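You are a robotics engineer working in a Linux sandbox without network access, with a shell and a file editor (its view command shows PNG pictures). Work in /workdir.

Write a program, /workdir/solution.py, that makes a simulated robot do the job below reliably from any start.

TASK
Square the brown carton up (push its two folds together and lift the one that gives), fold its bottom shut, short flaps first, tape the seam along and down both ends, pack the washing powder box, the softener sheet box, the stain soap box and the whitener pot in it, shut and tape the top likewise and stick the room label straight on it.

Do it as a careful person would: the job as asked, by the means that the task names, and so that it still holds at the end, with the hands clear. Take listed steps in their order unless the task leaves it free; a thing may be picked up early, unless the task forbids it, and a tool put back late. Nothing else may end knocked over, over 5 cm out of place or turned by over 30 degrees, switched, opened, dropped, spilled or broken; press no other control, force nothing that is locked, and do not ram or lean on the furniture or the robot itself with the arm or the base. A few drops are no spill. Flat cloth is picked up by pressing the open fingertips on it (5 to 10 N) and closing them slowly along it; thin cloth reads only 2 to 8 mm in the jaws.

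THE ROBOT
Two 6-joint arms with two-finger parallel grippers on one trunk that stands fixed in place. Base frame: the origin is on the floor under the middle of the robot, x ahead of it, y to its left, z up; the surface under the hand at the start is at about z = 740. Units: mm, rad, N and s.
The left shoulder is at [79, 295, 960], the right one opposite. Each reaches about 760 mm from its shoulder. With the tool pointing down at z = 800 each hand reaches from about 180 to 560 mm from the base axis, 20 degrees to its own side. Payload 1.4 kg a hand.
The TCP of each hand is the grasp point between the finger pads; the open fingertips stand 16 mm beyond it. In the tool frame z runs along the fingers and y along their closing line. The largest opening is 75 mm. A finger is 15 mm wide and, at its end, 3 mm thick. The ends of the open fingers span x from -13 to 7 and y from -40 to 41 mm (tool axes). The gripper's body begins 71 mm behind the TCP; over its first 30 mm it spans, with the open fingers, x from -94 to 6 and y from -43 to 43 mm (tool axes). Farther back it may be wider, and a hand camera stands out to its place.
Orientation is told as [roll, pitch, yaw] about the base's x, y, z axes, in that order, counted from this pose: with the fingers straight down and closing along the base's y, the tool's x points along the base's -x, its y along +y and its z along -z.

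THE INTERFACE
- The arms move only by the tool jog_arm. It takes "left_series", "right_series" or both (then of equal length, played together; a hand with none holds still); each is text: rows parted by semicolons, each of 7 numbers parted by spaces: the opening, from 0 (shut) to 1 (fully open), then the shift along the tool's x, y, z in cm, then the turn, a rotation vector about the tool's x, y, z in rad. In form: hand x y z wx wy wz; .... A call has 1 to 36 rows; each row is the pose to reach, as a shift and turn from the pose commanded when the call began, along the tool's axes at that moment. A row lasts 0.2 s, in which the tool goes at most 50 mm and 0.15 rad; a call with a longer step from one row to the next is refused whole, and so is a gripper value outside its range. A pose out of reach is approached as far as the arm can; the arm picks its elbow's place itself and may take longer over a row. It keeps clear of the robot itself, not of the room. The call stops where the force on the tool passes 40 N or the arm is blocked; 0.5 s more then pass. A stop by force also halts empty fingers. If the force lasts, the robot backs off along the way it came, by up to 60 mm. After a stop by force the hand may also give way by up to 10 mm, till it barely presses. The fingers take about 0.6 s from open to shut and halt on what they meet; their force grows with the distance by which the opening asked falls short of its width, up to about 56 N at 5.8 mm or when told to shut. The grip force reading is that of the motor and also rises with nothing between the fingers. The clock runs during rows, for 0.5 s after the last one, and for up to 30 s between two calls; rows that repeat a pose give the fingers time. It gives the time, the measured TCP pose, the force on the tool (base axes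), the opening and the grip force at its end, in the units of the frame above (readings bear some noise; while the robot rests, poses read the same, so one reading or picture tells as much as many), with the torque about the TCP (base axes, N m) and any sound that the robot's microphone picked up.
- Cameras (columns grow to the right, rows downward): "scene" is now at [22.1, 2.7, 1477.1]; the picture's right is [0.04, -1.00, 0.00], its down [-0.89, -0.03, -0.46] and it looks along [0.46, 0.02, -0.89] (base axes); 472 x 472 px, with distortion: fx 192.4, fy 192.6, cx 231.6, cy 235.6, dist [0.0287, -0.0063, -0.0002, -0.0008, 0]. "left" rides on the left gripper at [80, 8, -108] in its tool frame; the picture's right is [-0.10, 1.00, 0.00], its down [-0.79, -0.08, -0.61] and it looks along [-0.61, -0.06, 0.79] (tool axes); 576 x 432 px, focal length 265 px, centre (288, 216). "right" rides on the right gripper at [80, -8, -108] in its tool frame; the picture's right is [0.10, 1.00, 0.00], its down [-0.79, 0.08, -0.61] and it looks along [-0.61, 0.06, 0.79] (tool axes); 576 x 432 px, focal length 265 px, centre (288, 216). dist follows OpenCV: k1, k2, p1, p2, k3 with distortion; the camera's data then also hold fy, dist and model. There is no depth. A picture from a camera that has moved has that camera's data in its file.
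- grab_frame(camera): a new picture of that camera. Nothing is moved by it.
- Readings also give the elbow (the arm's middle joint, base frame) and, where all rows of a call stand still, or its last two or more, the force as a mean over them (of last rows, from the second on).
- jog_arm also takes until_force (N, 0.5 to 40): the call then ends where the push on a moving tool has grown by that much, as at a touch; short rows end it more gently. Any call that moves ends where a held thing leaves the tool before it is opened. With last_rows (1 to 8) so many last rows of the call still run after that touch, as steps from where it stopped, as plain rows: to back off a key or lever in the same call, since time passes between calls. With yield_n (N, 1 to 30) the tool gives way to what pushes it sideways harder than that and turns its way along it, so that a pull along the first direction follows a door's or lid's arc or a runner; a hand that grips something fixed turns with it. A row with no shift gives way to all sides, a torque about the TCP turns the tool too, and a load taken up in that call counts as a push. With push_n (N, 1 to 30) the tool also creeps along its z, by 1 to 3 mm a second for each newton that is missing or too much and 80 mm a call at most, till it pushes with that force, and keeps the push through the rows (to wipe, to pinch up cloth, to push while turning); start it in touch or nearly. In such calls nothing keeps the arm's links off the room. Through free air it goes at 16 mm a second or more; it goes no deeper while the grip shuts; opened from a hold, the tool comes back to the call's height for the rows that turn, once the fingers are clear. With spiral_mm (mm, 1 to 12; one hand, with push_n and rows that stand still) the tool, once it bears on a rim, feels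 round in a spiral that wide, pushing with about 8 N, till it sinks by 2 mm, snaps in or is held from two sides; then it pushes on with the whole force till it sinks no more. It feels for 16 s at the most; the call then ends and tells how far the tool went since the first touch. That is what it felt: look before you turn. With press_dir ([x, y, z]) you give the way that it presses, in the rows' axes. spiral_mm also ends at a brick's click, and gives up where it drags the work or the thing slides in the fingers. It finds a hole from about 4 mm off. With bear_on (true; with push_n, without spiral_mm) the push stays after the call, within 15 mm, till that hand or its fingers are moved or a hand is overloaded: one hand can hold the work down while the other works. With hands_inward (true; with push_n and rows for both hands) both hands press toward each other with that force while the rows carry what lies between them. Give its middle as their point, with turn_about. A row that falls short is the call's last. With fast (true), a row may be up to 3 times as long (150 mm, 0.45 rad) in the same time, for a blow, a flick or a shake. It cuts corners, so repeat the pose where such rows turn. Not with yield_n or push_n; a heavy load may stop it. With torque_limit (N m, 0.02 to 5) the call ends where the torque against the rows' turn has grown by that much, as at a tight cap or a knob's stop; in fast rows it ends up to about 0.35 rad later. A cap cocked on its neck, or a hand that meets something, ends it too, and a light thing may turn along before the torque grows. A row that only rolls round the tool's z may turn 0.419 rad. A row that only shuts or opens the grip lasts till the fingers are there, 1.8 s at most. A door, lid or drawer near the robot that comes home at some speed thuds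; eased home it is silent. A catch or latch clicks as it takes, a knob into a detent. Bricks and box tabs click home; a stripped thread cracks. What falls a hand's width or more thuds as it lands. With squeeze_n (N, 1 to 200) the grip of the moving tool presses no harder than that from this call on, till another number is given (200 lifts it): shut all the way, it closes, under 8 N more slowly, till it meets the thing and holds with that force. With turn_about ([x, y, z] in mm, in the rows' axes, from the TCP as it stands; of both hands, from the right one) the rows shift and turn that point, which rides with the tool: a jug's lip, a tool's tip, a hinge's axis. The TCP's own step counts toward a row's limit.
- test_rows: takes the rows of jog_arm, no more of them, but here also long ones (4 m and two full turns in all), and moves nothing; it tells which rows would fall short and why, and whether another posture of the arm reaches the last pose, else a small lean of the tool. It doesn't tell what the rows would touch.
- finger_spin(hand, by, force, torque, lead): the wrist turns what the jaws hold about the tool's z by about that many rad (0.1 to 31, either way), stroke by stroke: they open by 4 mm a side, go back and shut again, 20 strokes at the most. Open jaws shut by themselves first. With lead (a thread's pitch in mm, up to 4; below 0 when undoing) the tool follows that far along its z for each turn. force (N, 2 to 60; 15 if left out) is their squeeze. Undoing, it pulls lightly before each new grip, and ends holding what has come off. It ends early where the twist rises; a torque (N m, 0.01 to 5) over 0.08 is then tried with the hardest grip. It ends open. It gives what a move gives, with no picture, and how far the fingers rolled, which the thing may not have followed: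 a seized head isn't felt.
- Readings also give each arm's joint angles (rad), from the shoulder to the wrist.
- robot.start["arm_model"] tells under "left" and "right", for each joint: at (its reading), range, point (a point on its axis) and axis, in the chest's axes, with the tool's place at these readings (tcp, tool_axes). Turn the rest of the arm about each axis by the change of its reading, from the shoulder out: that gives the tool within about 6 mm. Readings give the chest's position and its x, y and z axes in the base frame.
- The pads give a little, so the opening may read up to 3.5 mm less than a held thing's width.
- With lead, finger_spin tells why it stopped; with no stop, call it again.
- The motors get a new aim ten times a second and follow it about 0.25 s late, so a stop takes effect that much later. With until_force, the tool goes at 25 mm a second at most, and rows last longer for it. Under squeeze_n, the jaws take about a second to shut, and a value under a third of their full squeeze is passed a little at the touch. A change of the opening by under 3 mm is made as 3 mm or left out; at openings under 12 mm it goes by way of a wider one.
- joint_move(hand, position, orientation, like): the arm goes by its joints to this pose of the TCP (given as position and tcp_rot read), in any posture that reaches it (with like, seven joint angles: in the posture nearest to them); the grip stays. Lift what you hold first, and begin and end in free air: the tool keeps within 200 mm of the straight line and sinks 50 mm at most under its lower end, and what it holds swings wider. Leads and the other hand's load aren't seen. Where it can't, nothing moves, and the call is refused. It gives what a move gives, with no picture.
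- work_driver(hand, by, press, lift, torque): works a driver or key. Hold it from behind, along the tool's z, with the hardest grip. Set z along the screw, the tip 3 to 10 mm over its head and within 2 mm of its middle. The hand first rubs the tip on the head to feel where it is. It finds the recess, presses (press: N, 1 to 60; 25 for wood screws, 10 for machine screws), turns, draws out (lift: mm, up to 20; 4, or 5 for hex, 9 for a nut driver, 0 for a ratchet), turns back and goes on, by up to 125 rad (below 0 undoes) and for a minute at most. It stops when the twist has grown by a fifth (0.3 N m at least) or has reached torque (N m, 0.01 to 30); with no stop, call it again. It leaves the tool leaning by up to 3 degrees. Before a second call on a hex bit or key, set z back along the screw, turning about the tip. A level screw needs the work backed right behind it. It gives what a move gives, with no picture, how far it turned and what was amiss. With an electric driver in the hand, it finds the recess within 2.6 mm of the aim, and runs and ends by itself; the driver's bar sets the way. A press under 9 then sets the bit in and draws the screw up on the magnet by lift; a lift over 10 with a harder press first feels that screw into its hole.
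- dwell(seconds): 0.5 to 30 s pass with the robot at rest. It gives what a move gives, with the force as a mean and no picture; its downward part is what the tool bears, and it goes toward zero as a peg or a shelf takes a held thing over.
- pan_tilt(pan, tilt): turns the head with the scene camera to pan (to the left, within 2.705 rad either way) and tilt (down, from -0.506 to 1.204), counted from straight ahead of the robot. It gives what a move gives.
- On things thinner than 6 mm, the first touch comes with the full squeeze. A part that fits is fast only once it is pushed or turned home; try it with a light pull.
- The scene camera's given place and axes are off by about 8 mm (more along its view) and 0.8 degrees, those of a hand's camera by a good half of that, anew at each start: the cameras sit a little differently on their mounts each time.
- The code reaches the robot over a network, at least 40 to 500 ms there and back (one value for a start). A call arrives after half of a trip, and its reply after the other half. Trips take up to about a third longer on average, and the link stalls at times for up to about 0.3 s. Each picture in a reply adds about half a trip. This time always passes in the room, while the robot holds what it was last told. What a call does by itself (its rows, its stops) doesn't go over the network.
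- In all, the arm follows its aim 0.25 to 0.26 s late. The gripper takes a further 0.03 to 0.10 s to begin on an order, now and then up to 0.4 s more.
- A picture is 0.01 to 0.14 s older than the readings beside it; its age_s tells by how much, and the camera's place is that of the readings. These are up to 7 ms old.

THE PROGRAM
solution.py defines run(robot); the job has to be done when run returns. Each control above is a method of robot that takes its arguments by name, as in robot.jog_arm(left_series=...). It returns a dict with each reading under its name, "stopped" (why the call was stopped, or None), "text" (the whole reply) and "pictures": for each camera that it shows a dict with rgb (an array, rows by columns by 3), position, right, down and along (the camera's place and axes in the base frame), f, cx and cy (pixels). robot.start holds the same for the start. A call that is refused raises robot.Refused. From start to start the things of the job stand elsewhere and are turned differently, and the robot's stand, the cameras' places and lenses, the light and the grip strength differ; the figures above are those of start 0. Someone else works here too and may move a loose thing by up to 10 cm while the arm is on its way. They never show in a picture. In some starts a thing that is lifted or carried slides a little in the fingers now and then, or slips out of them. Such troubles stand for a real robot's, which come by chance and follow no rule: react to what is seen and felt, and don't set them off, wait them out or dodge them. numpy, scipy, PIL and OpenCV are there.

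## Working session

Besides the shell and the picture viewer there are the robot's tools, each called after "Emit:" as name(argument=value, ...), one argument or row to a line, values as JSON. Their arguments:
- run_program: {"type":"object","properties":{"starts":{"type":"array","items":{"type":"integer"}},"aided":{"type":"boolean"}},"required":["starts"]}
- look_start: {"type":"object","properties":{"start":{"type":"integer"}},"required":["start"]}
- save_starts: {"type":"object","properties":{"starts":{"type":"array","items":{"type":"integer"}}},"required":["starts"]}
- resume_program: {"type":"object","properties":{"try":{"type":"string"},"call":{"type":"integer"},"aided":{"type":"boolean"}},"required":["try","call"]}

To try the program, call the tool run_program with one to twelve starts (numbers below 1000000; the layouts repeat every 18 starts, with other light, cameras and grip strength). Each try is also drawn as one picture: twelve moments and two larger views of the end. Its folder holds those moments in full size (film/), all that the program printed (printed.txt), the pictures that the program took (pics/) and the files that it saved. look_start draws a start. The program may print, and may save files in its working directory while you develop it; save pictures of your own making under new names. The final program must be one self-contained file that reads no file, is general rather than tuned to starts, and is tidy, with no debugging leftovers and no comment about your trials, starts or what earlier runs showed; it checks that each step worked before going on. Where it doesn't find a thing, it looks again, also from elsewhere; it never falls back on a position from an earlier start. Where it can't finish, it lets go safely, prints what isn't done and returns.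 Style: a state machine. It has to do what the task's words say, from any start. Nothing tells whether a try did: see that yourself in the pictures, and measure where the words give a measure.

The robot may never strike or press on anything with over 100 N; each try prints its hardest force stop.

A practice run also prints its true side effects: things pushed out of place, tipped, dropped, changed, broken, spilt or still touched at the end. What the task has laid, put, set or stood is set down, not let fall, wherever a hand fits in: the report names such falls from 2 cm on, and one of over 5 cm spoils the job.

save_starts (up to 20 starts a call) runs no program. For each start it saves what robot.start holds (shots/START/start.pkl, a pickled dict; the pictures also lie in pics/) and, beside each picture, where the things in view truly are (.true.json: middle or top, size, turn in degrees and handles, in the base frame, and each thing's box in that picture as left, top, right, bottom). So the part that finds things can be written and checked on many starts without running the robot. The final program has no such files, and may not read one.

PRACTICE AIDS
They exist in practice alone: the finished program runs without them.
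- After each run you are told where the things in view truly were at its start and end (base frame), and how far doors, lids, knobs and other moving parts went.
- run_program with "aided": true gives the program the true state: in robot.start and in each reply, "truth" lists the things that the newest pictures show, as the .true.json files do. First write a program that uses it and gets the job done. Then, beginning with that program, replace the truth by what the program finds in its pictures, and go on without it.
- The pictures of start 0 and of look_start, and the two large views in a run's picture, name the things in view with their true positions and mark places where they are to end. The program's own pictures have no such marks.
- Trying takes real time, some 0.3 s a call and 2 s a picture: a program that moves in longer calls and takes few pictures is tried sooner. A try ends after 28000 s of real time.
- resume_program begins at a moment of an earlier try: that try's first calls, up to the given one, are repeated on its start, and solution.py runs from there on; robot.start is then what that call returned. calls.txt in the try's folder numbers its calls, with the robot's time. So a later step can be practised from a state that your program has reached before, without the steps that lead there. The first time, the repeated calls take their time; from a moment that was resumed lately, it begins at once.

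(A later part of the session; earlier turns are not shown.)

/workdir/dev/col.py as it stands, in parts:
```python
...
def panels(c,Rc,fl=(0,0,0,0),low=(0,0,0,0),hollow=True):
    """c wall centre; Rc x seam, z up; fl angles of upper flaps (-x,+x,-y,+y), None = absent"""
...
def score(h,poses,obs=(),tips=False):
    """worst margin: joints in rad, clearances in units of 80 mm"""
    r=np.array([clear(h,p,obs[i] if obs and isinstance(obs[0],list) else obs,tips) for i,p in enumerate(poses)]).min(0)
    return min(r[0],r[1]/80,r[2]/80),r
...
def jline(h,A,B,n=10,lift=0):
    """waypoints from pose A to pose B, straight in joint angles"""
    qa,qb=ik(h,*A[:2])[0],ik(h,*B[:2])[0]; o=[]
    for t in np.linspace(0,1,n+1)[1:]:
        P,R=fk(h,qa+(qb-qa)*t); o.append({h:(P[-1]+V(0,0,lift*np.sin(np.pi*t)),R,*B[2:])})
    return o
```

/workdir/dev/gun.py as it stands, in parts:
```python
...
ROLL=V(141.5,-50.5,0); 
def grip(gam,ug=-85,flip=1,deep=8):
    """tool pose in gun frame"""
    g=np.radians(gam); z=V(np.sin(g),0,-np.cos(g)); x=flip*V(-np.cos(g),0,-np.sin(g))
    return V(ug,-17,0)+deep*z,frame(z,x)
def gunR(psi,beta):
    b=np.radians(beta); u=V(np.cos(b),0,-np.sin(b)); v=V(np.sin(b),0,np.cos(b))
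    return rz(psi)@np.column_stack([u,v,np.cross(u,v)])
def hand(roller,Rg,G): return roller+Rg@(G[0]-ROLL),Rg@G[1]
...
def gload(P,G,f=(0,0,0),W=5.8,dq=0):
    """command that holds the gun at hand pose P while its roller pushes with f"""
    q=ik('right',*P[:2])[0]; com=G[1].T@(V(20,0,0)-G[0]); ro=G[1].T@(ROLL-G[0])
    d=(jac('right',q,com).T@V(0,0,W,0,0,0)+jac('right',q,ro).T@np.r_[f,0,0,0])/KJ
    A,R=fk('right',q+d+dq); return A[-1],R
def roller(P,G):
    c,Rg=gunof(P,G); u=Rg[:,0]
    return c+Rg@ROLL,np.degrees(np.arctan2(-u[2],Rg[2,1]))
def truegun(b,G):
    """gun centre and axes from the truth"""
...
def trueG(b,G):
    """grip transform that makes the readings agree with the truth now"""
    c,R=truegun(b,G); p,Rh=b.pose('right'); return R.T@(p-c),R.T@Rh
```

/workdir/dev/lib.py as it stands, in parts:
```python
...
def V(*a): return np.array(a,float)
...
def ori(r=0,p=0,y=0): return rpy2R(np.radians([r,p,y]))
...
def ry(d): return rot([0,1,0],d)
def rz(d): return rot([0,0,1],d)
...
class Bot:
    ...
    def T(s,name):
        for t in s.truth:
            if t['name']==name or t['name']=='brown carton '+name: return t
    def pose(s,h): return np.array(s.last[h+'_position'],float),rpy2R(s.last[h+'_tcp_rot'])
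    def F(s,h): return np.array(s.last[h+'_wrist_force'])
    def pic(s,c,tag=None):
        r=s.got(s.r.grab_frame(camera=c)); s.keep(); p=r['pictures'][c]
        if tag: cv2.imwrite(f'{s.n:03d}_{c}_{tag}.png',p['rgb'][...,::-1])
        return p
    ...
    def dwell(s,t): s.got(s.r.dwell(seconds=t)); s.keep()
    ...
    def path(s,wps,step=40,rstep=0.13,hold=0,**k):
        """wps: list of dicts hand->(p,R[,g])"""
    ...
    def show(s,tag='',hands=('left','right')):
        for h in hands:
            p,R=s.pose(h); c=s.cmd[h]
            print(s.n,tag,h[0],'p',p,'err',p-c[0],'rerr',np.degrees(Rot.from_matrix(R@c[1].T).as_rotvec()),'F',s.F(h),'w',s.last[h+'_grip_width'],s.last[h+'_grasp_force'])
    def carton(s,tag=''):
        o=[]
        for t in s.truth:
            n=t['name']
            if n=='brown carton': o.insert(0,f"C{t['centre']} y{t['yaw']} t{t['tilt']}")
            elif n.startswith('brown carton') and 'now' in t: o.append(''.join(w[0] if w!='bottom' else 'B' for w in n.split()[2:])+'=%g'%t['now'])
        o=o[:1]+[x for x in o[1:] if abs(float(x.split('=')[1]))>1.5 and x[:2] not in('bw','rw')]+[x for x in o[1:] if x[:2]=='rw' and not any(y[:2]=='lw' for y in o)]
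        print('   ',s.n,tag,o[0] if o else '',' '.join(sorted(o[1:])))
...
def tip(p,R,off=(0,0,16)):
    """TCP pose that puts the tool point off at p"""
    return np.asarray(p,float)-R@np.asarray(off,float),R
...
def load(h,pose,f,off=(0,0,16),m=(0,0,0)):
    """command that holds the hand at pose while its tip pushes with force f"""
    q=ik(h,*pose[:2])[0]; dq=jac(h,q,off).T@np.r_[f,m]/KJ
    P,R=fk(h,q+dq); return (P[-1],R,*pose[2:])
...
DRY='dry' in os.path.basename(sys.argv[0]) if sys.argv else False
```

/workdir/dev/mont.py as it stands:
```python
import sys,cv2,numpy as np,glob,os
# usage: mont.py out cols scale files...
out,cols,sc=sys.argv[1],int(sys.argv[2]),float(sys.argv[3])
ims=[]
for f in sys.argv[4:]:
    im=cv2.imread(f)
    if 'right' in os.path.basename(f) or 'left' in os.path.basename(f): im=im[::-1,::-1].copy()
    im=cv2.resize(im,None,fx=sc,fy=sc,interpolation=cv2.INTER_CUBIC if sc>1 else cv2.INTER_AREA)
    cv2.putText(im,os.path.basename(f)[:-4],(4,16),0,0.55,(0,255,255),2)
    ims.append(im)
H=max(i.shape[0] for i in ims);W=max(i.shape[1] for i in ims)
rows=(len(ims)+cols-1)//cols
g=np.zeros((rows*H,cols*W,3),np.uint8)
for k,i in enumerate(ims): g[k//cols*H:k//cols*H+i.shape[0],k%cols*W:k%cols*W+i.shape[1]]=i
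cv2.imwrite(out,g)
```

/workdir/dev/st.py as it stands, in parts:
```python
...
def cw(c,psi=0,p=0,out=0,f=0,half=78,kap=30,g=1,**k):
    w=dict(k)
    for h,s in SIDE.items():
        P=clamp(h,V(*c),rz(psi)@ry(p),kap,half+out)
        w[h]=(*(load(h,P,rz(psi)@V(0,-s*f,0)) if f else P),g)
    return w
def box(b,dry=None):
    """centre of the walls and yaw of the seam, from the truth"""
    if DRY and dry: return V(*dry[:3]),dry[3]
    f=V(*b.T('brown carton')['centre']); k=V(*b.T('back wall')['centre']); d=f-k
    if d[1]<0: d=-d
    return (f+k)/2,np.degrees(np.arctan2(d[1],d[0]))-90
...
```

```bash
cd /workdir && python dev/mont.py tmp/m.png 3 0.95 runs/037_start0/pics/0[3-9]*left.png
```

```text
(no output)
```

View /workdir/tmp/m.png

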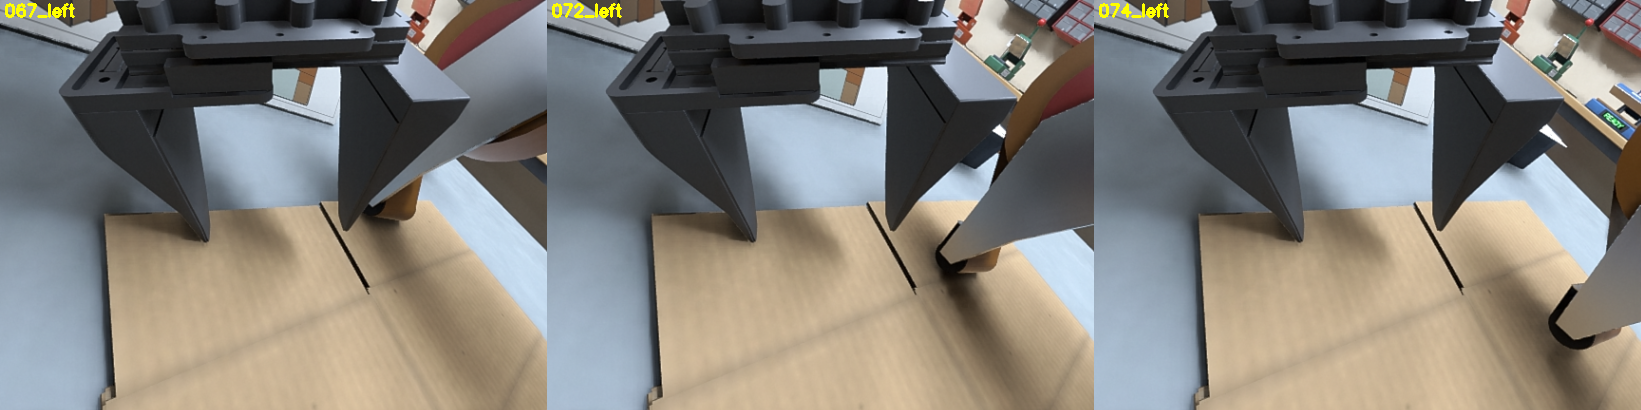

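```bash
cd /workdir; cat > solution.py <<'E'
import sys; sys.path.insert(0,'/workdir/dev')
from col import *
from gun import *
def run(robot):
    b=Bot(robot,res=(34,42)); Z=V(0,0,1)
    G0=grip(15,ug=-55,flip=-1); G=trueG(b,G0)
    def H(x,z,be,f=(0,0,0),psi=0,y=16):
        return gload(hand(V(400,y,z)+rz(psi)@V(x,0,0),gunR(psi,be),G),G,f,W=4)
    def gp(tag=''):
        r,be=roller(b.pose('right'),G); t=b.T('red tape gun'); c,R=truegun(b,G)
        print(b.n,tag,'roller',r,round(be),'true',c+R@ROLL,'F',b.F('right'),t['tilt'],[x for x in b.truth if 'tape' in x['name'] and 'gun' not in x['name']])
    PL=tip(V(330,78,747),ori(-45,0,0))
    b.path([dict(left=(b.cmd['left'][0]+90*Z,None,.02),right=H(0,820,75,y=-130)),dict(left=(PL[0]+60*Z,PL[1])),dict(left=PL,step=20),dict(left=load('left',PL,(0,0,-10)),n=2)],hold=1)
    b.path([dict(right=H(-10,800,75),step=20)],hold=2); gp()
    b.path([dict(right=H(-10,757,75),step=10),dict(right=H(-10,757,75,(0,0,-8)),n=3)],hold=2); gp()
    for x in (-50,-90,-130):
        b.path([dict(right=H(x,757,75,(-2,0,-8)),step=10)],hold=2); gp(); b.carton(); b.pic('left')
    b.path([dict(right=H(-130,757,105,(0,0,-8)),step=10)],hold=2); gp(); b.carton(); b.pic('left')
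    b.path([dict(right=H(-170,757,105,(-2,0,-8)),step=10)],hold=2); gp(); b.carton(); b.pic('left')
    b.path([dict(right=H(-60,757,105,(2,0,-8)),step=10)],hold=2); gp(); b.carton(); b.pic('left')
E
python dev/dry.py | tail -2
```

```text
56  roller [397.3  14.6 742.3] 95 true [397.3  14.6 742.3] F [-0.7  0.3  1. ] 98 []
dry ok, 24 s
```

Emit:
resume_program(
  try="034_start0",
  call=42,
  aided=true,
)

```text
start 0: the program ran to its end; ended at 102 s after 15 calls; force stops 0; side effects: kit carton left is still touched; kit gun is still touched; picture: runs/038_start0/film.png
truly, at the start (base frame, mm): brown carton middle [308.0, -19.0, 742.0], turned -90.0 degrees; washing powder box middle [401.0, 391.0, 760.0], turned 145.0 degrees; brown carton inside top [266.0, -19.0, 818.0], turned -90.0 degrees; softener sheet box middle [352.0, 321.0, 757.0], turned 145.0 degrees; stain soap box middle [335.0, 222.0, 757.0], turned 145.0 degrees; whitener pot middle [264.0, 271.0, 764.0], turned 145.0 degrees; room label middle [550.0, -365.0, 815.0], turned -108.0 degrees; brown carton left bottom flap middle [226.0, 17.0, 748.0], turned to 0.0 degrees (shut 90.0, open 0.0); brown carton left wall middle [308.0, 16.0, 748.0], turned to 2.0 degrees (shut 90.0, open 0.0); brown carton front bottom flap middle [222.0, -18.0, 742.0], turned to 0.0 degrees (shut 90.0, open 0.0); brown carton left top flap middle [391.0, 16.0, 748.0], turned to 0.0 degrees (shut 90.0, open 0.0); brown carton front top flap middle [395.0, -19.0, 742.0], turned to 0.0 degrees (shut 90.0, open 0.0); brown carton back bottom flap middle [221.0, -168.0, 751.0], turned to 0.0 degrees (shut 90.0, open 0.0); brown carton back wall middle [307.0, -169.0, 751.0], turned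 to 178.0 degrees (shut 90.0, open 0.0); goods tray middle [350.0, 319.0, 746.0], turned 145.0 degrees; brown carton back top flap middle [394.0, -169.0, 751.0], turned to 0.0 degrees (shut 90.0, open 0.0)
truly, at the end (base frame, mm): brown carton middle [297.0, -29.0, 742.0], turned -92.0 degrees; washing powder box middle [401.0, 391.0, 760.0], turned 145.0 degrees; brown carton inside top [255.0, -28.0, 818.0], turned -92.0 degrees; softener sheet box middle [352.0, 321.0, 757.0], turned 145.0 degrees; stain soap box middle [335.0, 222.0, 757.0], turned 145.0 degrees; whitener pot middle [264.0, 271.0, 764.0], turned 145.0 degrees; room label middle [550.0, -365.0, 815.0], turned -108.0 degrees; red tape gun middle [421.0, 22.0, 887.0], turned 175.0 degrees; brown carton left wall middle [298.0, 6.0, 748.0], turned to 2.0 degrees (shut 90.0, open 0.0); brown carton left top flap middle [380.0, 3.0, 748.0], turned to 0.2 degrees (shut 90.0, open 0.0); brown carton front top flap middle [383.0, -33.0, 742.0], turned to 0.0 degrees (shut 90.0, open 0.0); brown carton left bottom flap middle [216.0, 9.0, 748.0], turned to 0.2 degrees (shut 90.0, open 0.0); brown carton front bottom flap middle [210.0, -26.0, 742.0], turned to 0.0 degrees (shut 90.0, open 0.0); goods tray middle [350.0, 319.0, 746.0], turned 145.0 degrees; brown carton back wall middle [291.0, -179.0, 751.0], turned to 178.0 degrees (shut 90.0, open 0.0); brown carton back top flap middle [377.0, -182.0, 751.0], turned to 0.0 degrees (shut 90.0, open 0.0)
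truly, parts that move: brown carton left bottom flap turns from 90 (shut) to 0 (open) degrees: 0 at the start, 0 to 0.3 on the way, 0.2 at the end; brown carton left wall turns from 90 (shut) to 0 (open) degrees: 2 at the start, 2 to 2 on the way, 2 at the end; brown carton front bottom flap turns from 90 (shut) to 0 (open) degrees: 0 at the start, 0 to 0 on the way, 0 at the end; brown carton left top flap turns from 90 (shut) to 0 (open) degrees: 0 at the start, 0 to 0.5 on the way, 0.2 at the end; brown carton front top flap turns from 90 (shut) to 0 (open) degrees: 0 at the start, 0 to 0 on the way, 0 at the end; brown carton back bottom flap turns from 90 (shut) to 0 (open) degrees: 0 at the start, 0 to 0 on the way, 0 at the end; brown carton back wall turns from 90 (shut) to 0 (open) degrees: 178 at the start, 178 to 178 on the way, 178 at the end; brown carton back top flap turns from 90 (shut) to 0 (open) degrees: 0 at the start, 0 to 0 on the way, 0 at the end
44  roller [374.6   6.8 793.2] 77 true [373.5   6.2 786.8] F [-6.5 -4.2 -4.4] 89 []
45  roller [390.2  14.8 764.3] 75 true [390.1  18.5 762.3] F [-1.9 -1.8  6.6] 91 []
46  roller [356.8  24.6 763.6] 74 true [357.9  28.  762.1] F [5.3 0.7 5.9] 92 []
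    46  lw=2 
48  roller [314.2  26.4 764.4] 74 true [314.5  30.  762.2] F [5.  2.5 5.1] 92 []
    48  C[297.0, -29.0, 742.0] y-92.0 t0 lw=2
50  roller [276.3  28.6 764.5] 74 true [276.8  34.7 762.2] F [6.  2.2 5.9] 93 []
    50  C[297.0, -29.0, 742.0] y-92.0 t0 lw=2
52  roller [292.1  32.1 768.3] 100 true [282.2  36.8 763.5] F [-5.4  0.2  5.4] 94 []
    52  C[297.0, -29.0, 742.0] y-92.0 t0 lw=2
54  roller [209.2  18.9 769. ] 110 true [198.5  15.8 762.9] F [5.  2.4 6.1] 92 []
    54  C[297.0, -29.0, 742.0] y-92.0 t0 lw=2
56  roller [348.6  23.8 767.5] 103 true [337.2  28.1 762.5] F [-8.8 -0.6  4.6] 91 []
    56  C[297.0, -29.0, 742.0] y-92.0 t0 lw=2
```

```bash
cd /workdir && python dev/mont.py tmp/m.png 3 0.9 runs/038_start0/pics/0[3-9]*left.png
```

```text
(no output)
```

View /workdir/tmp/m.png

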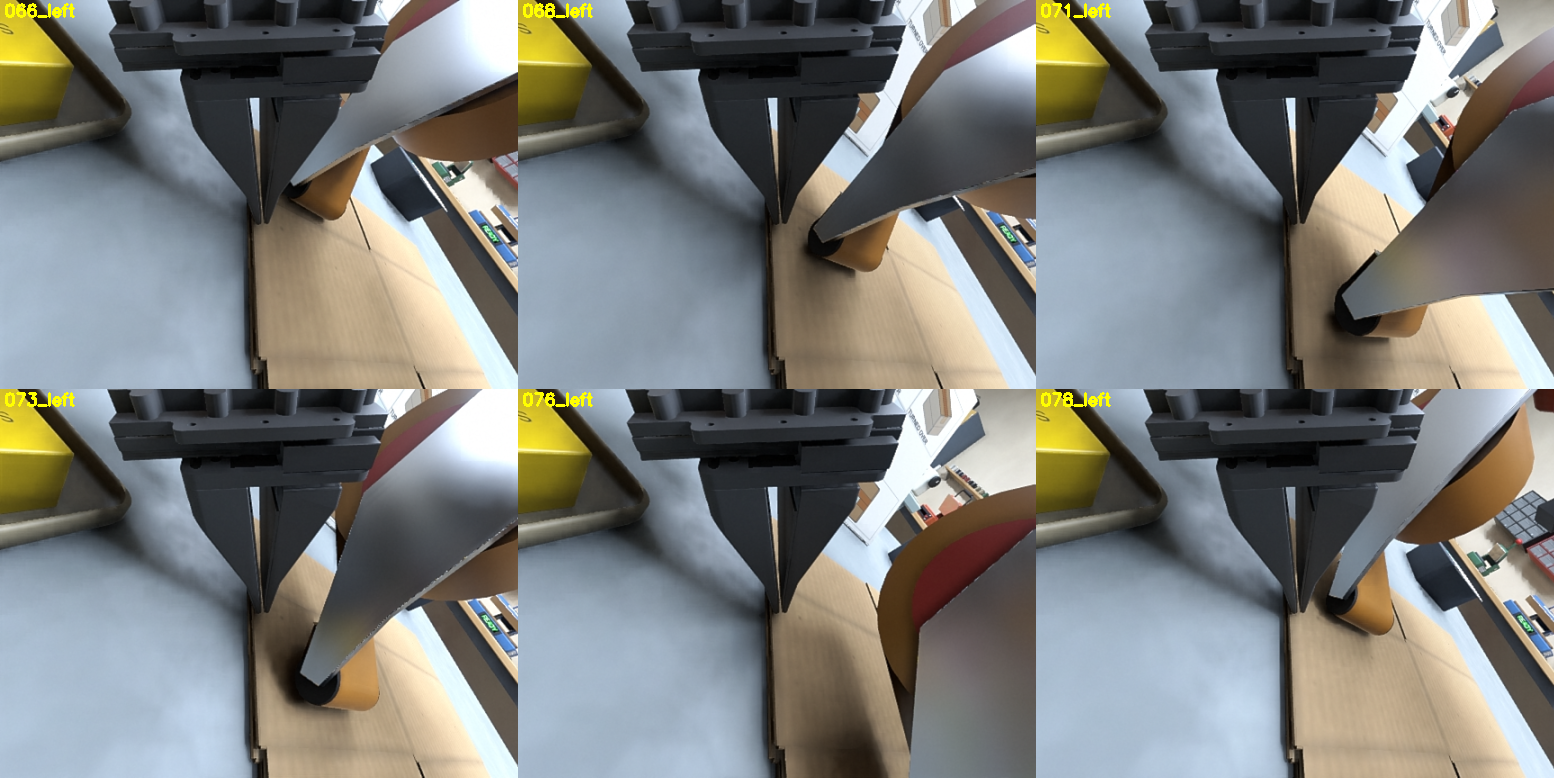

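```bash
cd /workdir
cat runs/022_start0/solution.py; cat runs/022_start0/printed.txt | tail -12; cat runs/026_start0/solution.py; cat runs/026_start0/printed.txt | head -30
```

```text
import sys; sys.path.insert(0,'/workdir/dev')
from st import *
def run(robot):
    b=Bot(robot); t0=time.time()
    drag(b,V(415,-75,740))
    square(b,45,top=118)
    b.pic('scene'); c,n,ax=tube(b); print(c,n,ax,time.time()-t0)
    standup(b,c,np.degrees(np.arctan2(-n[0],n[1])),b.T('left wall')['now'],(400,-20))
    b.pic('scene'); b.carton(); print(time.time()-t0)
    20  C[408.0, 42.0, 853.0] y-90.0 t88 lw=97.3
    21 top C[406.0, 6.0, 848.0] y89.0 t108 lw=116.1
21  l p [399.5 -34.  977.5] err [-1.   0.9 12.3] rerr [-2.1 -1.8 -0.7] F [-6.6  5.   0.1] w 39.3 0.1
21  r p [ 408.4 -123.3  758.4] err [-0.8 -5.6 -5.5] rerr [-3.1  0.8 -1.1] F [-2.  -0.1  1.5] w 2.3 0.1
    26  C[406.0, 36.0, 853.0] y89.0 t93 lw=99.7
    27  C[405.0, 136.0, 764.0] y-94.0 t11 lw=50.2
    28  C[405.0, 136.0, 764.0] y-94.0 t11 lw=50.2
[401.5  77.5 812.5] [  7. 117. -97.] [-1.   0.1  0. ] 298.75580644607544
left -75 -1.3
right -85 0.15
!! reach left row 15 [401.8 220.8 834.4] [-0.19, 1.68, 1.78, -2.83, 0.55, 3.08] -1.3
reach
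import sys; sys.path.insert(0,'/workdir/dev')
from st import *
def diag(c,th,out=0,g=.53,**k):
    t=np.radians(th); d=0.5*np.sqrt(220**2+150**2+2*220*150*np.cos(t))+3-20/np.tan(t/2)+out
    return dict(k,**{h:(*clamp(h,V(*c),np.eye(3),40,d),g) for h in SIDE})
def run(robot):
    b=Bot(robot,res=(23,33))
    b.path([diag((400,-16,900),47,90),diag((510,-16,880),47,90),diag((512,-16,865),47,0,n=8)],hold=1); b.carton()
    b.path([diag((512,-16,865),60,n=3),diag((390,-16,865),60,n=12)],hold=1); b.carton()
    c=(390,-16,865)
    for th,w in ((90,0),(115,0),(115,30),(135,0)):
        b.path([diag(c,th,n=8)],hold=2); b.carton('in')
        if w: b.dwell(w)
        b.path([diag(c,45,20,n=16)],hold=2); b.carton('out')
        b.dwell(3); b.carton()
    b.pic('scene')
  # 34 ['stopped in row 16 (left hand): the held thing left the tool; the commanded pose is now the measured one']
    35  C[468.0, 47.0, 864.0] y-111.0 t90 lw=51.4
    36  C[348.0, 51.0, 865.0] y-112.0 t89 lw=52.8
    37 in C[351.0, 48.0, 864.0] y-113.0 t89 lw=55.1
  # 38 ['stopped in row 13 (right hand): the held thing left the tool; the commanded pose is now the measured one']
    39 out C[342.0, 49.0, 864.0] y-112.0 t90 lw=52.2
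    40  C[342.0, 49.0, 864.0] y-112.0 t90 lw=52.2
    41 in C[353.0, 42.0, 864.0] y-120.0 t90 ftf=-3.8 lw=70.7
  # 42 ['stopped in row 13 (left hand): the held thing left the tool; the commanded pose is now the measured one']
    43 out C[333.0, 41.0, 864.0] y-117.0 t90 lw=68.2
    44  C[333.0, 41.0, 864.0] y-117.0 t90 lw=68.2
    45 in C[309.0, 4.0, 864.0] y-133.0 t90 lw=119.5
    47 out C[319.0, 30.0, 864.0] y-123.0 t90 lw=86.5
    48  C[319.0, 30.0, 864.0] y-123.0 t90 lw=86.5
    49 in C[293.0, 50.0, 864.0] y-178.0 t90 lw=116.6
    50 out C[303.0, 55.0, 864.0] y-174.0 t90 lw=90.1
    51  C[303.0, 55.0, 864.0] y-174.0 t90 lw=90.1
```

```bash
cd /workdir && cat >> dev/col.py <<'E'
def fpt(c,Rc,i,al,rho=55,gap=3,lat=0):
    """point on the outer face of upper flap i (-x,+x,-y,+y), turned in by al; and the inward normal"""
    n,d=((V(-1,0,0),108),(V(1,0,0),108),(V(0,-1,0),73),(V(0,1,0),73))[i]; a=np.radians(al); ez=V(0,0,1)
    m=n*np.cos(a)+ez*np.sin(a)
    return V(*c)+Rc@(n*d+48*ez+rho*(ez*np.cos(a)-n*np.sin(a))+gap*m+lat*np.cross(ez,n)),-Rc@m
def aim(az,el,roll=0):
    """tool pointing to azimuth az, el degrees below level, rolled from camera-below"""
    return rz(az)@ry(el-90)@R0@rz(roll)
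def best(h,f,grid,top=5):
    o=[]
    for g in itertools.product(*grid):
        poses,obs=f(*g); o.append((*score(h,poses,obs),g))
    o.sort(key=lambda t:-t[0])
    for s,r,g in o[:top]: print(h,g,round(s,2),np.round(r,2).tolist())
    return o
E
python - <<'E'
import sys; sys.path.insert(0,'/workdir/dev')
from col import *
c=V(406,-35,852); Rc=ry(-90)
def f(az,el,ro):
    als=(0,35,70)
    return [(*tip(fpt(c,Rc,1,a)[0],aim(az,el,ro)),.02) for a in als],[panels(c,Rc,(0,a,0,0)) for a in als]
o=best('right',f,[range(0,91,15),range(30,81,10),range(-90,91,30)],12)
E
```

```text
right (15, 50, -60) 0.17 [0.88, 13.82, 106.43]
right (15, 50, -90) 0.17 [0.9, 13.34, 92.06]
right (0, 40, 0) 0.16 [0.78, 13.07, 24.61]
right (15, 40, -30) 0.16 [0.81, 12.71, 45.34]
right (30, 50, -90) 0.16 [0.77, 12.47, 81.86]
right (30, 50, -60) 0.15 [0.85, 12.39, 109.52]
right (0, 40, -30) 0.15 [0.76, 12.04, 35.01]
right (0, 40, 30) 0.15 [0.65, 12.04, 27.47]
right (15, 60, -90) 0.15 [0.7, 11.97, 107.73]
right (30, 40, -30) 0.15 [0.69, 11.81, 64.3]
right (15, 40, 0) 0.15 [0.77, 11.78, 26.01]
right (15, 40, -60) 0.14 [0.81, 11.37, 89.82]
```

```bash
cd /workdir && cat > solution.py <<'E'
import sys; sys.path.insert(0,'/workdir/dev')
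from col import *
def run(robot):
    b=Bot(robot,res=(22,21)); Z=V(0,0,1)
    RL=b.cmd['left'][1]; off=V(0,20,14); yB=42; x=406
    def A(th): t=np.radians(th); return V(x,yB+220*np.cos(t),742+220*np.sin(t))
    pr,RR=b.cmd['right']
    b.path([dict(left=tip(A(t),RL,off),n=1) for t in range(112,95,-3)],hold=1); b.carton()
    prop=tip(V(x,yB+2,921),RL,(0,38,16))
    b.path([dict(left=(*prop,1),right=(pr+V(0,0,-8),RR),n=5)],hold=1); b.carton(); b.show()
    b.path([dict(left=load('left',prop,(0,0,-3),(0,-38,16)),n=2)],hold=1); b.carton()
    b.path([dict(right=(pr+(0,-50,20),RR),n=4),dict(right=(pr+(0,-80,150),RR))],hold=1); b.carton(); b.pic('scene')
    c=V(x,yB-75,852); Rc=ry(-90); R=aim(15,50,-45)
    if not DRY: t=b.T('left bottom flap'); print(t)
    def F(al,f=0,gap=3):
        p,n=fpt(c,Rc,1,al,55,gap); P=tip(p,R)
        return dict(right=load('right',P,f*n),n=1)
    b.path([dict(right=tip(V(300,-170,1020),R)),F(0,0,50)|dict(n=3),F(0,0,10)|dict(n=3)],hold=1); b.show(hands=['right'])
    for a0,a1 in ((0,30),(30,60),(60,80)):
        b.path([F(a,min(3,a/8)) for a in range(a0+5,a1+1,5)],hold=2); b.carton()
    b.show(); b.pic('right')
    b.path([F(a,0,8) for a in (70,60,50,40)]+[F(20,0,40)|dict(n=3),dict(right=tip(V(300,-200,1020),R))],hold=1); b.carton()
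    p=b.cmd['left'][0]; b.path([dict(left=(p+V(0,50,40),RL),n=6),dict(left=(p+V(0,130,40),RL))],hold=1); b.carton(); b.dwell(3); b.carton(); b.pic('scene')
E
python dev/dry.py | tail -2
```

```text
dry ok, 27 s
```

Emit:
resume_program(
  try="022_start0",
  call=21,
  aided=true,
)

```text
start 0: the program ran to its end; ended at 65 s after 14 calls; force stops 0; side effects: none; picture: runs/039_start0/film.png
truly, at the start (base frame, mm): brown carton middle [308.0, -19.0, 742.0], turned -90.0 degrees; washing powder box middle [401.0, 391.0, 760.0], turned 145.0 degrees; brown carton inside top [266.0, -19.0, 818.0], turned -90.0 degrees; softener sheet box middle [352.0, 321.0, 757.0], turned 145.0 degrees; stain soap box middle [335.0, 222.0, 757.0], turned 145.0 degrees; whitener pot middle [264.0, 271.0, 764.0], turned 145.0 degrees; room label middle [550.0, -365.0, 815.0], turned -108.0 degrees; brown carton left bottom flap middle [226.0, 17.0, 748.0], turned to 0.0 degrees (shut 90.0, open 0.0); brown carton left wall middle [308.0, 16.0, 748.0], turned to 2.0 degrees (shut 90.0, open 0.0); brown carton front bottom flap middle [222.0, -18.0, 742.0], turned to 0.0 degrees (shut 90.0, open 0.0); brown carton left top flap middle [391.0, 16.0, 748.0], turned to 0.0 degrees (shut 90.0, open 0.0); brown carton front top flap middle [395.0, -19.0, 742.0], turned to 0.0 degrees (shut 90.0, open 0.0); brown carton back bottom flap middle [221.0, -168.0, 751.0], turned to 0.0 degrees (shut 90.0, open 0.0); brown carton back wall middle [307.0, -169.0, 751.0], turned to 178.0 degrees (shut 90.0, open 0.0); goods tray middle [350.0, 319.0, 746.0], turned 145.0 degrees; brown carton back top flap middle [394.0, -169.0, 751.0], turned to 0.0 degrees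 (shut 90.0, open 0.0)
truly, at the end (base frame, mm): brown carton middle [404.0, 60.0, 850.0], turned -82.0 degrees; washing powder box middle [401.0, 391.0, 760.0], turned 145.0 degrees; softener sheet box middle [352.0, 321.0, 757.0], turned 145.0 degrees; stain soap box middle [335.0, 222.0, 757.0], turned 145.0 degrees; whitener pot middle [264.0, 271.0, 764.0], turned 145.0 degrees; brown carton left wall middle [411.0, 9.0, 959.0], turned to 76.5 degrees (shut 90.0, open 0.0); brown carton left top flap middle [493.0, 21.0, 959.0], turned to 0.0 degrees (shut 90.0, open 0.0); brown carton left bottom flap middle [333.0, -1.0, 942.0], turned to 27.3 degrees (shut 90.0, open 0.0); brown carton front top flap middle [489.0, 72.0, 850.0], turned to 0.0 degrees (shut 90.0, open 0.0); brown carton front bottom flap middle [318.0, 51.0, 849.0], turned to -4.3 degrees (shut 90.0, open 0.0); brown carton back bottom flap middle [339.0, -105.0, 851.0], turned to -1.4 degrees (shut 90.0, open 0.0); brown carton back wall middle [425.0, -92.0, 851.0], turned to 103.5 degrees (shut 90.0, open 0.0); goods tray middle [350.0, 319.0, 746.0], turned 145.0 degrees; brown carton back top flap middle [510.0, -80.0, 851.0], turned to -0.0 degrees (shut 90.0, open 0.0); brown carton right wall middle [418.0, -41.0, 742.0], turned to 76.5 degrees (shut 90.0, open 0.0); brown carton right bottom flap middle [336.0, -52.0, 742.0], turned to 1.0 degrees (shut 90.0, open 0.0)
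truly, parts that move: brown carton left bottom flap turns from 90 (shut) to 0 (open) degrees: 0 at the start, 0 to 56.7 on the way, 27.3 at the end; brown carton left wall turns from 90 (shut) to 0 (open) degrees: 2 at the start, 2 to 116.1 on the way, 76.5 at the end; brown carton front bottom flap turns from 90 (shut) to 0 (open) degrees: 0 at the start, -4.3 to 0 on the way, -4.3 at the end; brown carton left top flap turns from 90 (shut) to 0 (open) degrees: 0 at the start, 0 to 0 on the way, 0 at the end; brown carton front top flap turns from 90 (shut) to 0 (open) degrees: 0 at the start, 0 to 0 on the way, 0 at the end; brown carton back bottom flap turns from 90 (shut) to 0 (open) degrees: 0 at the start, -1.9 to 0 on the way, -1.4 at the end; brown carton back wall turns from 90 (shut) to 0 (open) degrees: 178 at the start, 63.9 to 178 on the way, 103.5 at the end; brown carton back top flap turns from 90 (shut) to 0 (open) degrees: 0 at the start, 0 to 0 on the way, -0 at the end
    22  C[406.0, 24.0, 852.0] y89.0 t99 lw=107.7
    23  C[406.0, 29.0, 853.0] y89.0 t96 lw=102.6
23  l p [410.8   1.4 994.3] err [ 19.6 -20.7  41.7] rerr [-6.1 -7.1 -0.4] F [ 4.2 -4.9  8.6] w 74.6 0.1
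23  r p [ 407.6 -122.3  754.4] err [-1.6 -4.6 -1.5] rerr [-2.4  0.8 -0.8] F [-3.6 -0.7  4. ] w 2.3 0.0
    24  C[406.0, 29.0, 853.0] y89.0 t96 lw=102.6
    25  C[406.0, 29.0, 853.0] y89.0 t96 lw=96.4
{'name': 'brown carton left bottom flap', 'centre': [322.0, -58.0, 964.0], 'handles': [[292.0, -82.0, 964.0]], 'moves': 'turns', 'axis': [-0.02, -1.0, 0.0], 'pivot': [360.0, -59.0, 964.0], 'now': 0.0, 'shut_open': [90.0, 0.0]}
27  r p [292.  -36.6 988.7] err [-1.1 -0.9  6.4] rerr [-0.   0.4  0.9] F [0.7 0.6 2.6] w 2.3 0.1
    28  C[406.0, 29.0, 853.0] y89.0 t96 lBf=20.2 lw=96.3
    29  C[409.0, 29.0, 854.0] y101.0 t95 bBf=-1.7 lBf=42.7 lw=95.2
    30  C[412.0, 29.0, 855.0] y121.0 t94 bBf=-1.9 lBf=56.6 lw=94
30  l p [419.2   6.8 994. ] err [ 34.5 -23.7  57.3] rerr [ -8.  -11.5  -0.4] F [ 3.1 -1.5 11.2] w 74.6 0.0
30  r p [333.9 -41.7 925.1] err [-11.1  -6.1   1.1] rerr [-1.4  1.6  0.2] F [-6.3 -2.7  4.4] w 2.3 0.1
    32  C[409.0, 28.0, 854.0] y99.0 t94 lBf=27.2 lw=94.4
    33  C[404.0, 60.0, 850.0] y-82.0 t77 fBf=-4.3 lBf=27.3 lw=76.5
    34  C[404.0, 60.0, 850.0] y-82.0 t77 fBf=-4.3 lBf=27.3 lw=76.5
```

```bash
cd /workdir && python - <<'E'
import cv2,glob,numpy as np
fs=sorted(glob.glob('runs/039_start0/pics/*.png')); print(fs)
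o=[]
for f in fs[-3:]:
    im=cv2.imread(f)
    im=cv2.resize(im[130:310,140:340],(600,540),interpolation=cv2.INTER_CUBIC) if 'scene' in f else cv2.resize(im[::-1,::-1],(720,540))
    o.append(im)
cv2.imwrite('tmp/m.png',np.hstack(o))
E
```

```text
['runs/039_start0/pics/034_scene.png', 'runs/039_start0/pics/040_right.png', 'runs/039_start0/pics/046_scene.png']
```

View /workdir/tmp/m.png

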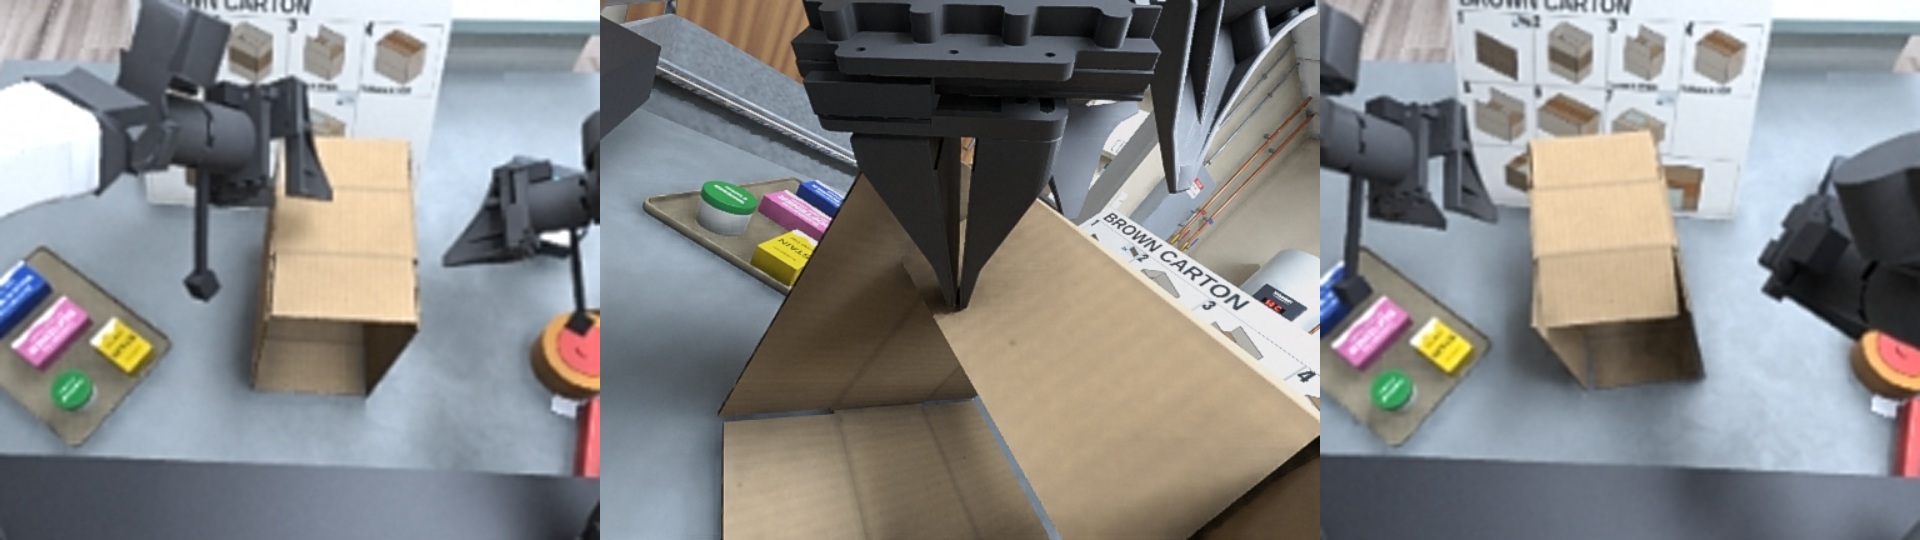

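```bash
cd /workdir; cat runs/039_start0/calls.txt | tail -14 | head -8; cat > solution.py <<'E'
import sys; sys.path.insert(0,'/workdir/dev')
from col import *
def run(robot):
    b=Bot(robot,res=(39,27)); Z=V(0,0,1); yB=42; x=406
    c=V(x,yB-80,852); Rc=ry(-90); R=aim(15,50,-45)
    def F(al,f=0,gap=3):
        p,n=fpt(c,Rc,1,al,48,gap); P=tip(p,aim(15,50-al/8,-45))
        return dict(right=load('right',P,f*n),n=1)
    for a0,a1 in ((0,60),(60,90),(90,115)):
        b.path([F(a,min(4,a/8)) for a in range(a0+5,a1+1,5)],hold=2); b.carton()
    b.show()
    b.path([F(a,0,8) for a in (100,85,70,55,40)]+[F(20,0,40)|dict(n=3),dict(right=tip(V(300,-200,1020),R))],hold=1); b.carton()
    p,RL=b.pose('left'); b.path([dict(left=(p+V(0,0,8),RL),n=4),dict(left=(p+V(0,25,40),RL),n=4),dict(left=(p+V(0,130,40),RL))],hold=1); b.carton()
    f=V(*b.T('brown carton')['centre']); k=V(*b.T('back wall')['centre']); c,psi=box(b,(410,-35,852,0)); print(c,psi)
    p0=-55
    b.path(jline('left',b.cmd['left'],cw(c,psi,p0,60,g=.8)['left']))
    b.path(jline('right',b.cmd['right'],cw(c,psi,p0,60,g=.8)['right']),hold=1); b.carton()
    b.path([cw(c,psi,p0,15,g=.8),cw(c,psi,p0,0,g=.8,n=3)],hold=2); b.show(); b.carton()
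    b.path([cw(c,psi,p0,0,6,g=.8,n=4)],hold=2); b.show(); b.carton(); b.pic('scene')
    hi=V(390,-20,920)
    b.path([cw(hi,0,p0,0,6,g=.8,n=6)],hold=1); b.carton()
    for a in (0,45):
        b.path([cw(hi,0,p0+t,0,6,g=.8) for t in range(a+5,a+46,5)],hold=1); b.carton()
    b.path([cw((410,-20,858),0,p0+90,0,6,g=.8,n=8)],hold=2); b.show(); b.carton()
    b.path([cw((410,-20,860),0,p0+90,0,0,g=.8,n=3),cw((410,-20,865),0,p0+90,40,0,g=.8,n=3),cw((400,-20,900),0,0,100,0,g=.8)],hold=1); b.carton(); b.pic('scene')
E
python dev/dry.py | tail -2
```

```text
22 38.3 s jog_arm
23 40.1 s jog_arm
24 41.4 s jog_arm
25 43.8 s jog_arm
26 43.9 s grab_frame
27 48.8 s jog_arm
28 51.0 s jog_arm
29 53.2 s jog_arm
[410. -35. 852.] 0
dry ok, 40 s
```

Emit:
resume_program(
  try="039_start0",
  call=27,
  aided=true,
)

```text
start 0: the program ran to its end; ended at 90 s after 16 calls; force stops 0; side effects: kit carton left bottom is still touched; picture: runs/040_start0/film.png
truly, at the start (base frame, mm): brown carton middle [308.0, -19.0, 742.0], turned -90.0 degrees; washing powder box middle [401.0, 391.0, 760.0], turned 145.0 degrees; brown carton inside top [266.0, -19.0, 818.0], turned -90.0 degrees; softener sheet box middle [352.0, 321.0, 757.0], turned 145.0 degrees; stain soap box middle [335.0, 222.0, 757.0], turned 145.0 degrees; whitener pot middle [264.0, 271.0, 764.0], turned 145.0 degrees; room label middle [550.0, -365.0, 815.0], turned -108.0 degrees; brown carton left bottom flap middle [226.0, 17.0, 748.0], turned to 0.0 degrees (shut 90.0, open 0.0); brown carton left wall middle [308.0, 16.0, 748.0], turned to 2.0 degrees (shut 90.0, open 0.0); brown carton front bottom flap middle [222.0, -18.0, 742.0], turned to 0.0 degrees (shut 90.0, open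 0.0); brown carton left top flap middle [391.0, 16.0, 748.0], turned to 0.0 degrees (shut 90.0, open 0.0); brown carton front top flap middle [395.0, -19.0, 742.0], turned to 0.0 degrees (shut 90.0, open 0.0); brown carton back bottom flap middle [221.0, -168.0, 751.0], turned to 0.0 degrees (shut 90.0, open 0.0); brown carton back wall middle [307.0, -169.0, 751.0], turned to 178.0 degrees (shut 90.0, open 0.0); goods tray middle [350.0, 319.0, 746.0], turned 145.0 degrees; brown carton back top flap middle [394.0, -169.0, 751.0], turned to 0.0 degrees (shut 90.0, open 0.0)
truly, at the end (base frame, mm): brown carton middle [395.0, -79.0, 841.0], turned -22.0 degrees; washing powder box middle [401.0, 391.0, 760.0], turned 145.0 degrees; softener sheet box middle [352.0, 321.0, 757.0], turned 145.0 degrees; stain soap box middle [335.0, 222.0, 757.0], turned 145.0 degrees; whitener pot middle [264.0, 271.0, 764.0], turned 145.0 degrees; room label middle [550.0, -365.0, 815.0], turned -108.0 degrees; brown carton left bottom flap middle [391.0, -163.0, 932.0], turned to 15.2 degrees (shut 90.0, open 0.0); brown carton front bottom flap middle [362.0, -159.0, 840.0], turned to -5.0 degrees (shut 90.0, open 0.0); brown carton left wall middle [420.0, -88.0, 942.0], turned to 62.7 degrees (shut 90.0, open 0.0); brown carton back bottom flap middle [508.0, -214.0, 844.0], turned to -0.4 degrees (shut 90.0, open 0.0); brown carton front top flap middle [422.0, 3.0, 838.0], turned to -6.8 degrees (shut 90.0, open 0.0); brown carton back wall middle [538.0, -133.0, 843.0], turned to 117.3 degrees (shut 90.0, open 0.0); brown carton right bottom flap middle [484.0, -202.0, 743.0], turned to 0.0 degrees (shut 90.0, open 0.0); brown carton left top flap middle [449.0, -10.0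, 941.0], turned to 0.1 degrees (shut 90.0, open 0.0); brown carton right wall middle [514.0, -125.0, 742.0], turned to 62.7 degrees (shut 90.0, open 0.0); goods tray middle [350.0, 319.0, 746.0], turned 145.0 degrees
truly, parts that move: brown carton left bottom flap turns from 90 (shut) to 0 (open) degrees: 0 at the start, 0 to 56.9 on the way, 15.2 at the end; brown carton left wall turns from 90 (shut) to 0 (open) degrees: 2 at the start, 2 to 116.1 on the way, 62.7 at the end; brown carton front bottom flap turns from 90 (shut) to 0 (open) degrees: 0 at the start, -9.4 to 0 on the way, -5 at the end; brown carton left top flap turns from 90 (shut) to 0 (open) degrees: 0 at the start, -8.6 to 0.1 on the way, 0.1 at the end; brown carton front top flap turns from 90 (shut) to 0 (open) degrees: 0 at the start, -22.6 to 0 on the way, -6.8 at the end; brown carton back bottom flap turns from 90 (shut) to 0 (open) degrees: 0 at the start, -1.6 to 6 on the way, -0.4 at the end; brown carton back wall turns from 90 (shut) to 0 (open) degrees: 178 at the start, 63.9 to 178 on the way, 117.3 at the end; brown carton back top flap turns from 90 (shut) to 0 (open) degrees: 0 at the start, -8.4 to 0 on the way, -8.4 at the end
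    28  C[409.0, 29.0, 854.0] y103.0 t95 lBf=42.2 lw=95
    29  C[416.0, 30.0, 856.0] y157.0 t92 lBf=52.7 lw=92.3
    30  C[419.0, 27.0, 856.0] y-176.0 t91 lBf=56.9 lw=91.2
30  l p [427.1  12.2 993.9] err [ 42.4 -18.3  57.2] rerr [ -7.1 -13.1   0.6] F [ 5.2 -1.2 10.4] w 74.6 0.1
30  r p [365.6 -45.4 936.5] err [-11.1  -6.3  -6.7] rerr [-2.   2.7  0.2] F [-5.9 -1.7  3.5] w 2.3 0.7
    31  C[412.0, 26.0, 853.0] y106.0 t92 lBf=28.7 lw=91.7
    32  C[405.0, 50.0, 851.0] y-75.0 t78 fBf=-3.7 lBf=28.8 lw=78.3
[425.  -24.  851.5] 15.124007308310567
    34  C[420.0, 1.0, 847.0] y-51.0 t44 fBf=-8.9 ftf=-1.6 lBf=18.6 ltf=-4.6 lw=55.7 rBf=-3.4
35  l p [392.2  61.3 872.4] err [-2.5 -1.7 16.3] rerr [-0.5 -4.9 -1.5] F [-4.6  3.   4.7] w 60.1 0.5
35  r p [ 442.4 -116.8  845.5] err [ -0.2  -2.4 -10.6] rerr [0.  1.4 0.1] F [ 7.1 -2.2 -3.9] w 59.7 0.0
    35  C[442.0, -39.0, 828.0] y-35.0 t45 fBf=-3.5 ftf=-4.6 lBf=17.9 ltf=-8.1 lw=71.3
36  l p [392.   56.9 873.4] err [1.4 4.4 8.9] rerr [ 0.2 -3.3  0.5] F [-3.1  4.6  2.4] w 60.1 0.7
36  r p [ 438.7 -111.   846.2] err [  7.4  -8.8 -11.6] rerr [-1.1  0.4 -1.8] F [ 6.  -4.1 -5.5] w 59.7 0.0
    36  C[441.0, -41.0, 825.0] y-34.0 t46 fBf=-3.5 ftf=-5.4 lBf=18.5 ltf=-8.6 lw=71.8
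    38  C[394.0, -55.0, 871.0] y-56.0 t50 bBf=-1.6 fBf=-3.8 ftf=-4 lBf=18.7 ltf=-4.6 lw=71.3
    39  C[391.0, -60.0, 875.0] y-72.0 t61 fBf=-5.9 ftf=-10 lBf=19.2 ltf=-7.6 lw=65.6
    40  C[405.0, -65.0, 880.0] y-69.0 t60 fBf=-9.4 ftf=-22.6 lBf=19.6 ltf=-6.1 lw=56.1
  # 41 ['the right forearm leant on something, up to 13 N']
41  l p [426.3  58.3 968.4] err [14.5 -2.8 98.6] rerr [-17.2  -5.3   3.7] F [-14.6   4.6  23.1] w 58.1 0.0
41  r p [ 423.7 -109.2  918.4] err [11.2 -7.9 49.5] rerr [ 3.6 -1.1 -3.5] F [-13.   -1.5  15.6] w 60.1 0.3
    41  C[417.0, -72.0, 883.0] y-75.0 t66 bBf=6 btf=-8.4 fBf=-8.1 ftf=-20.8 lBf=18.4 lw=58.4
  # 42 ['the right forearm leant on something, up to 10 N']
    42  C[395.0, -79.0, 841.0] y-22.0 t63 fBf=-5 ftf=-6.8 lBf=15.2 lw=62.7
```

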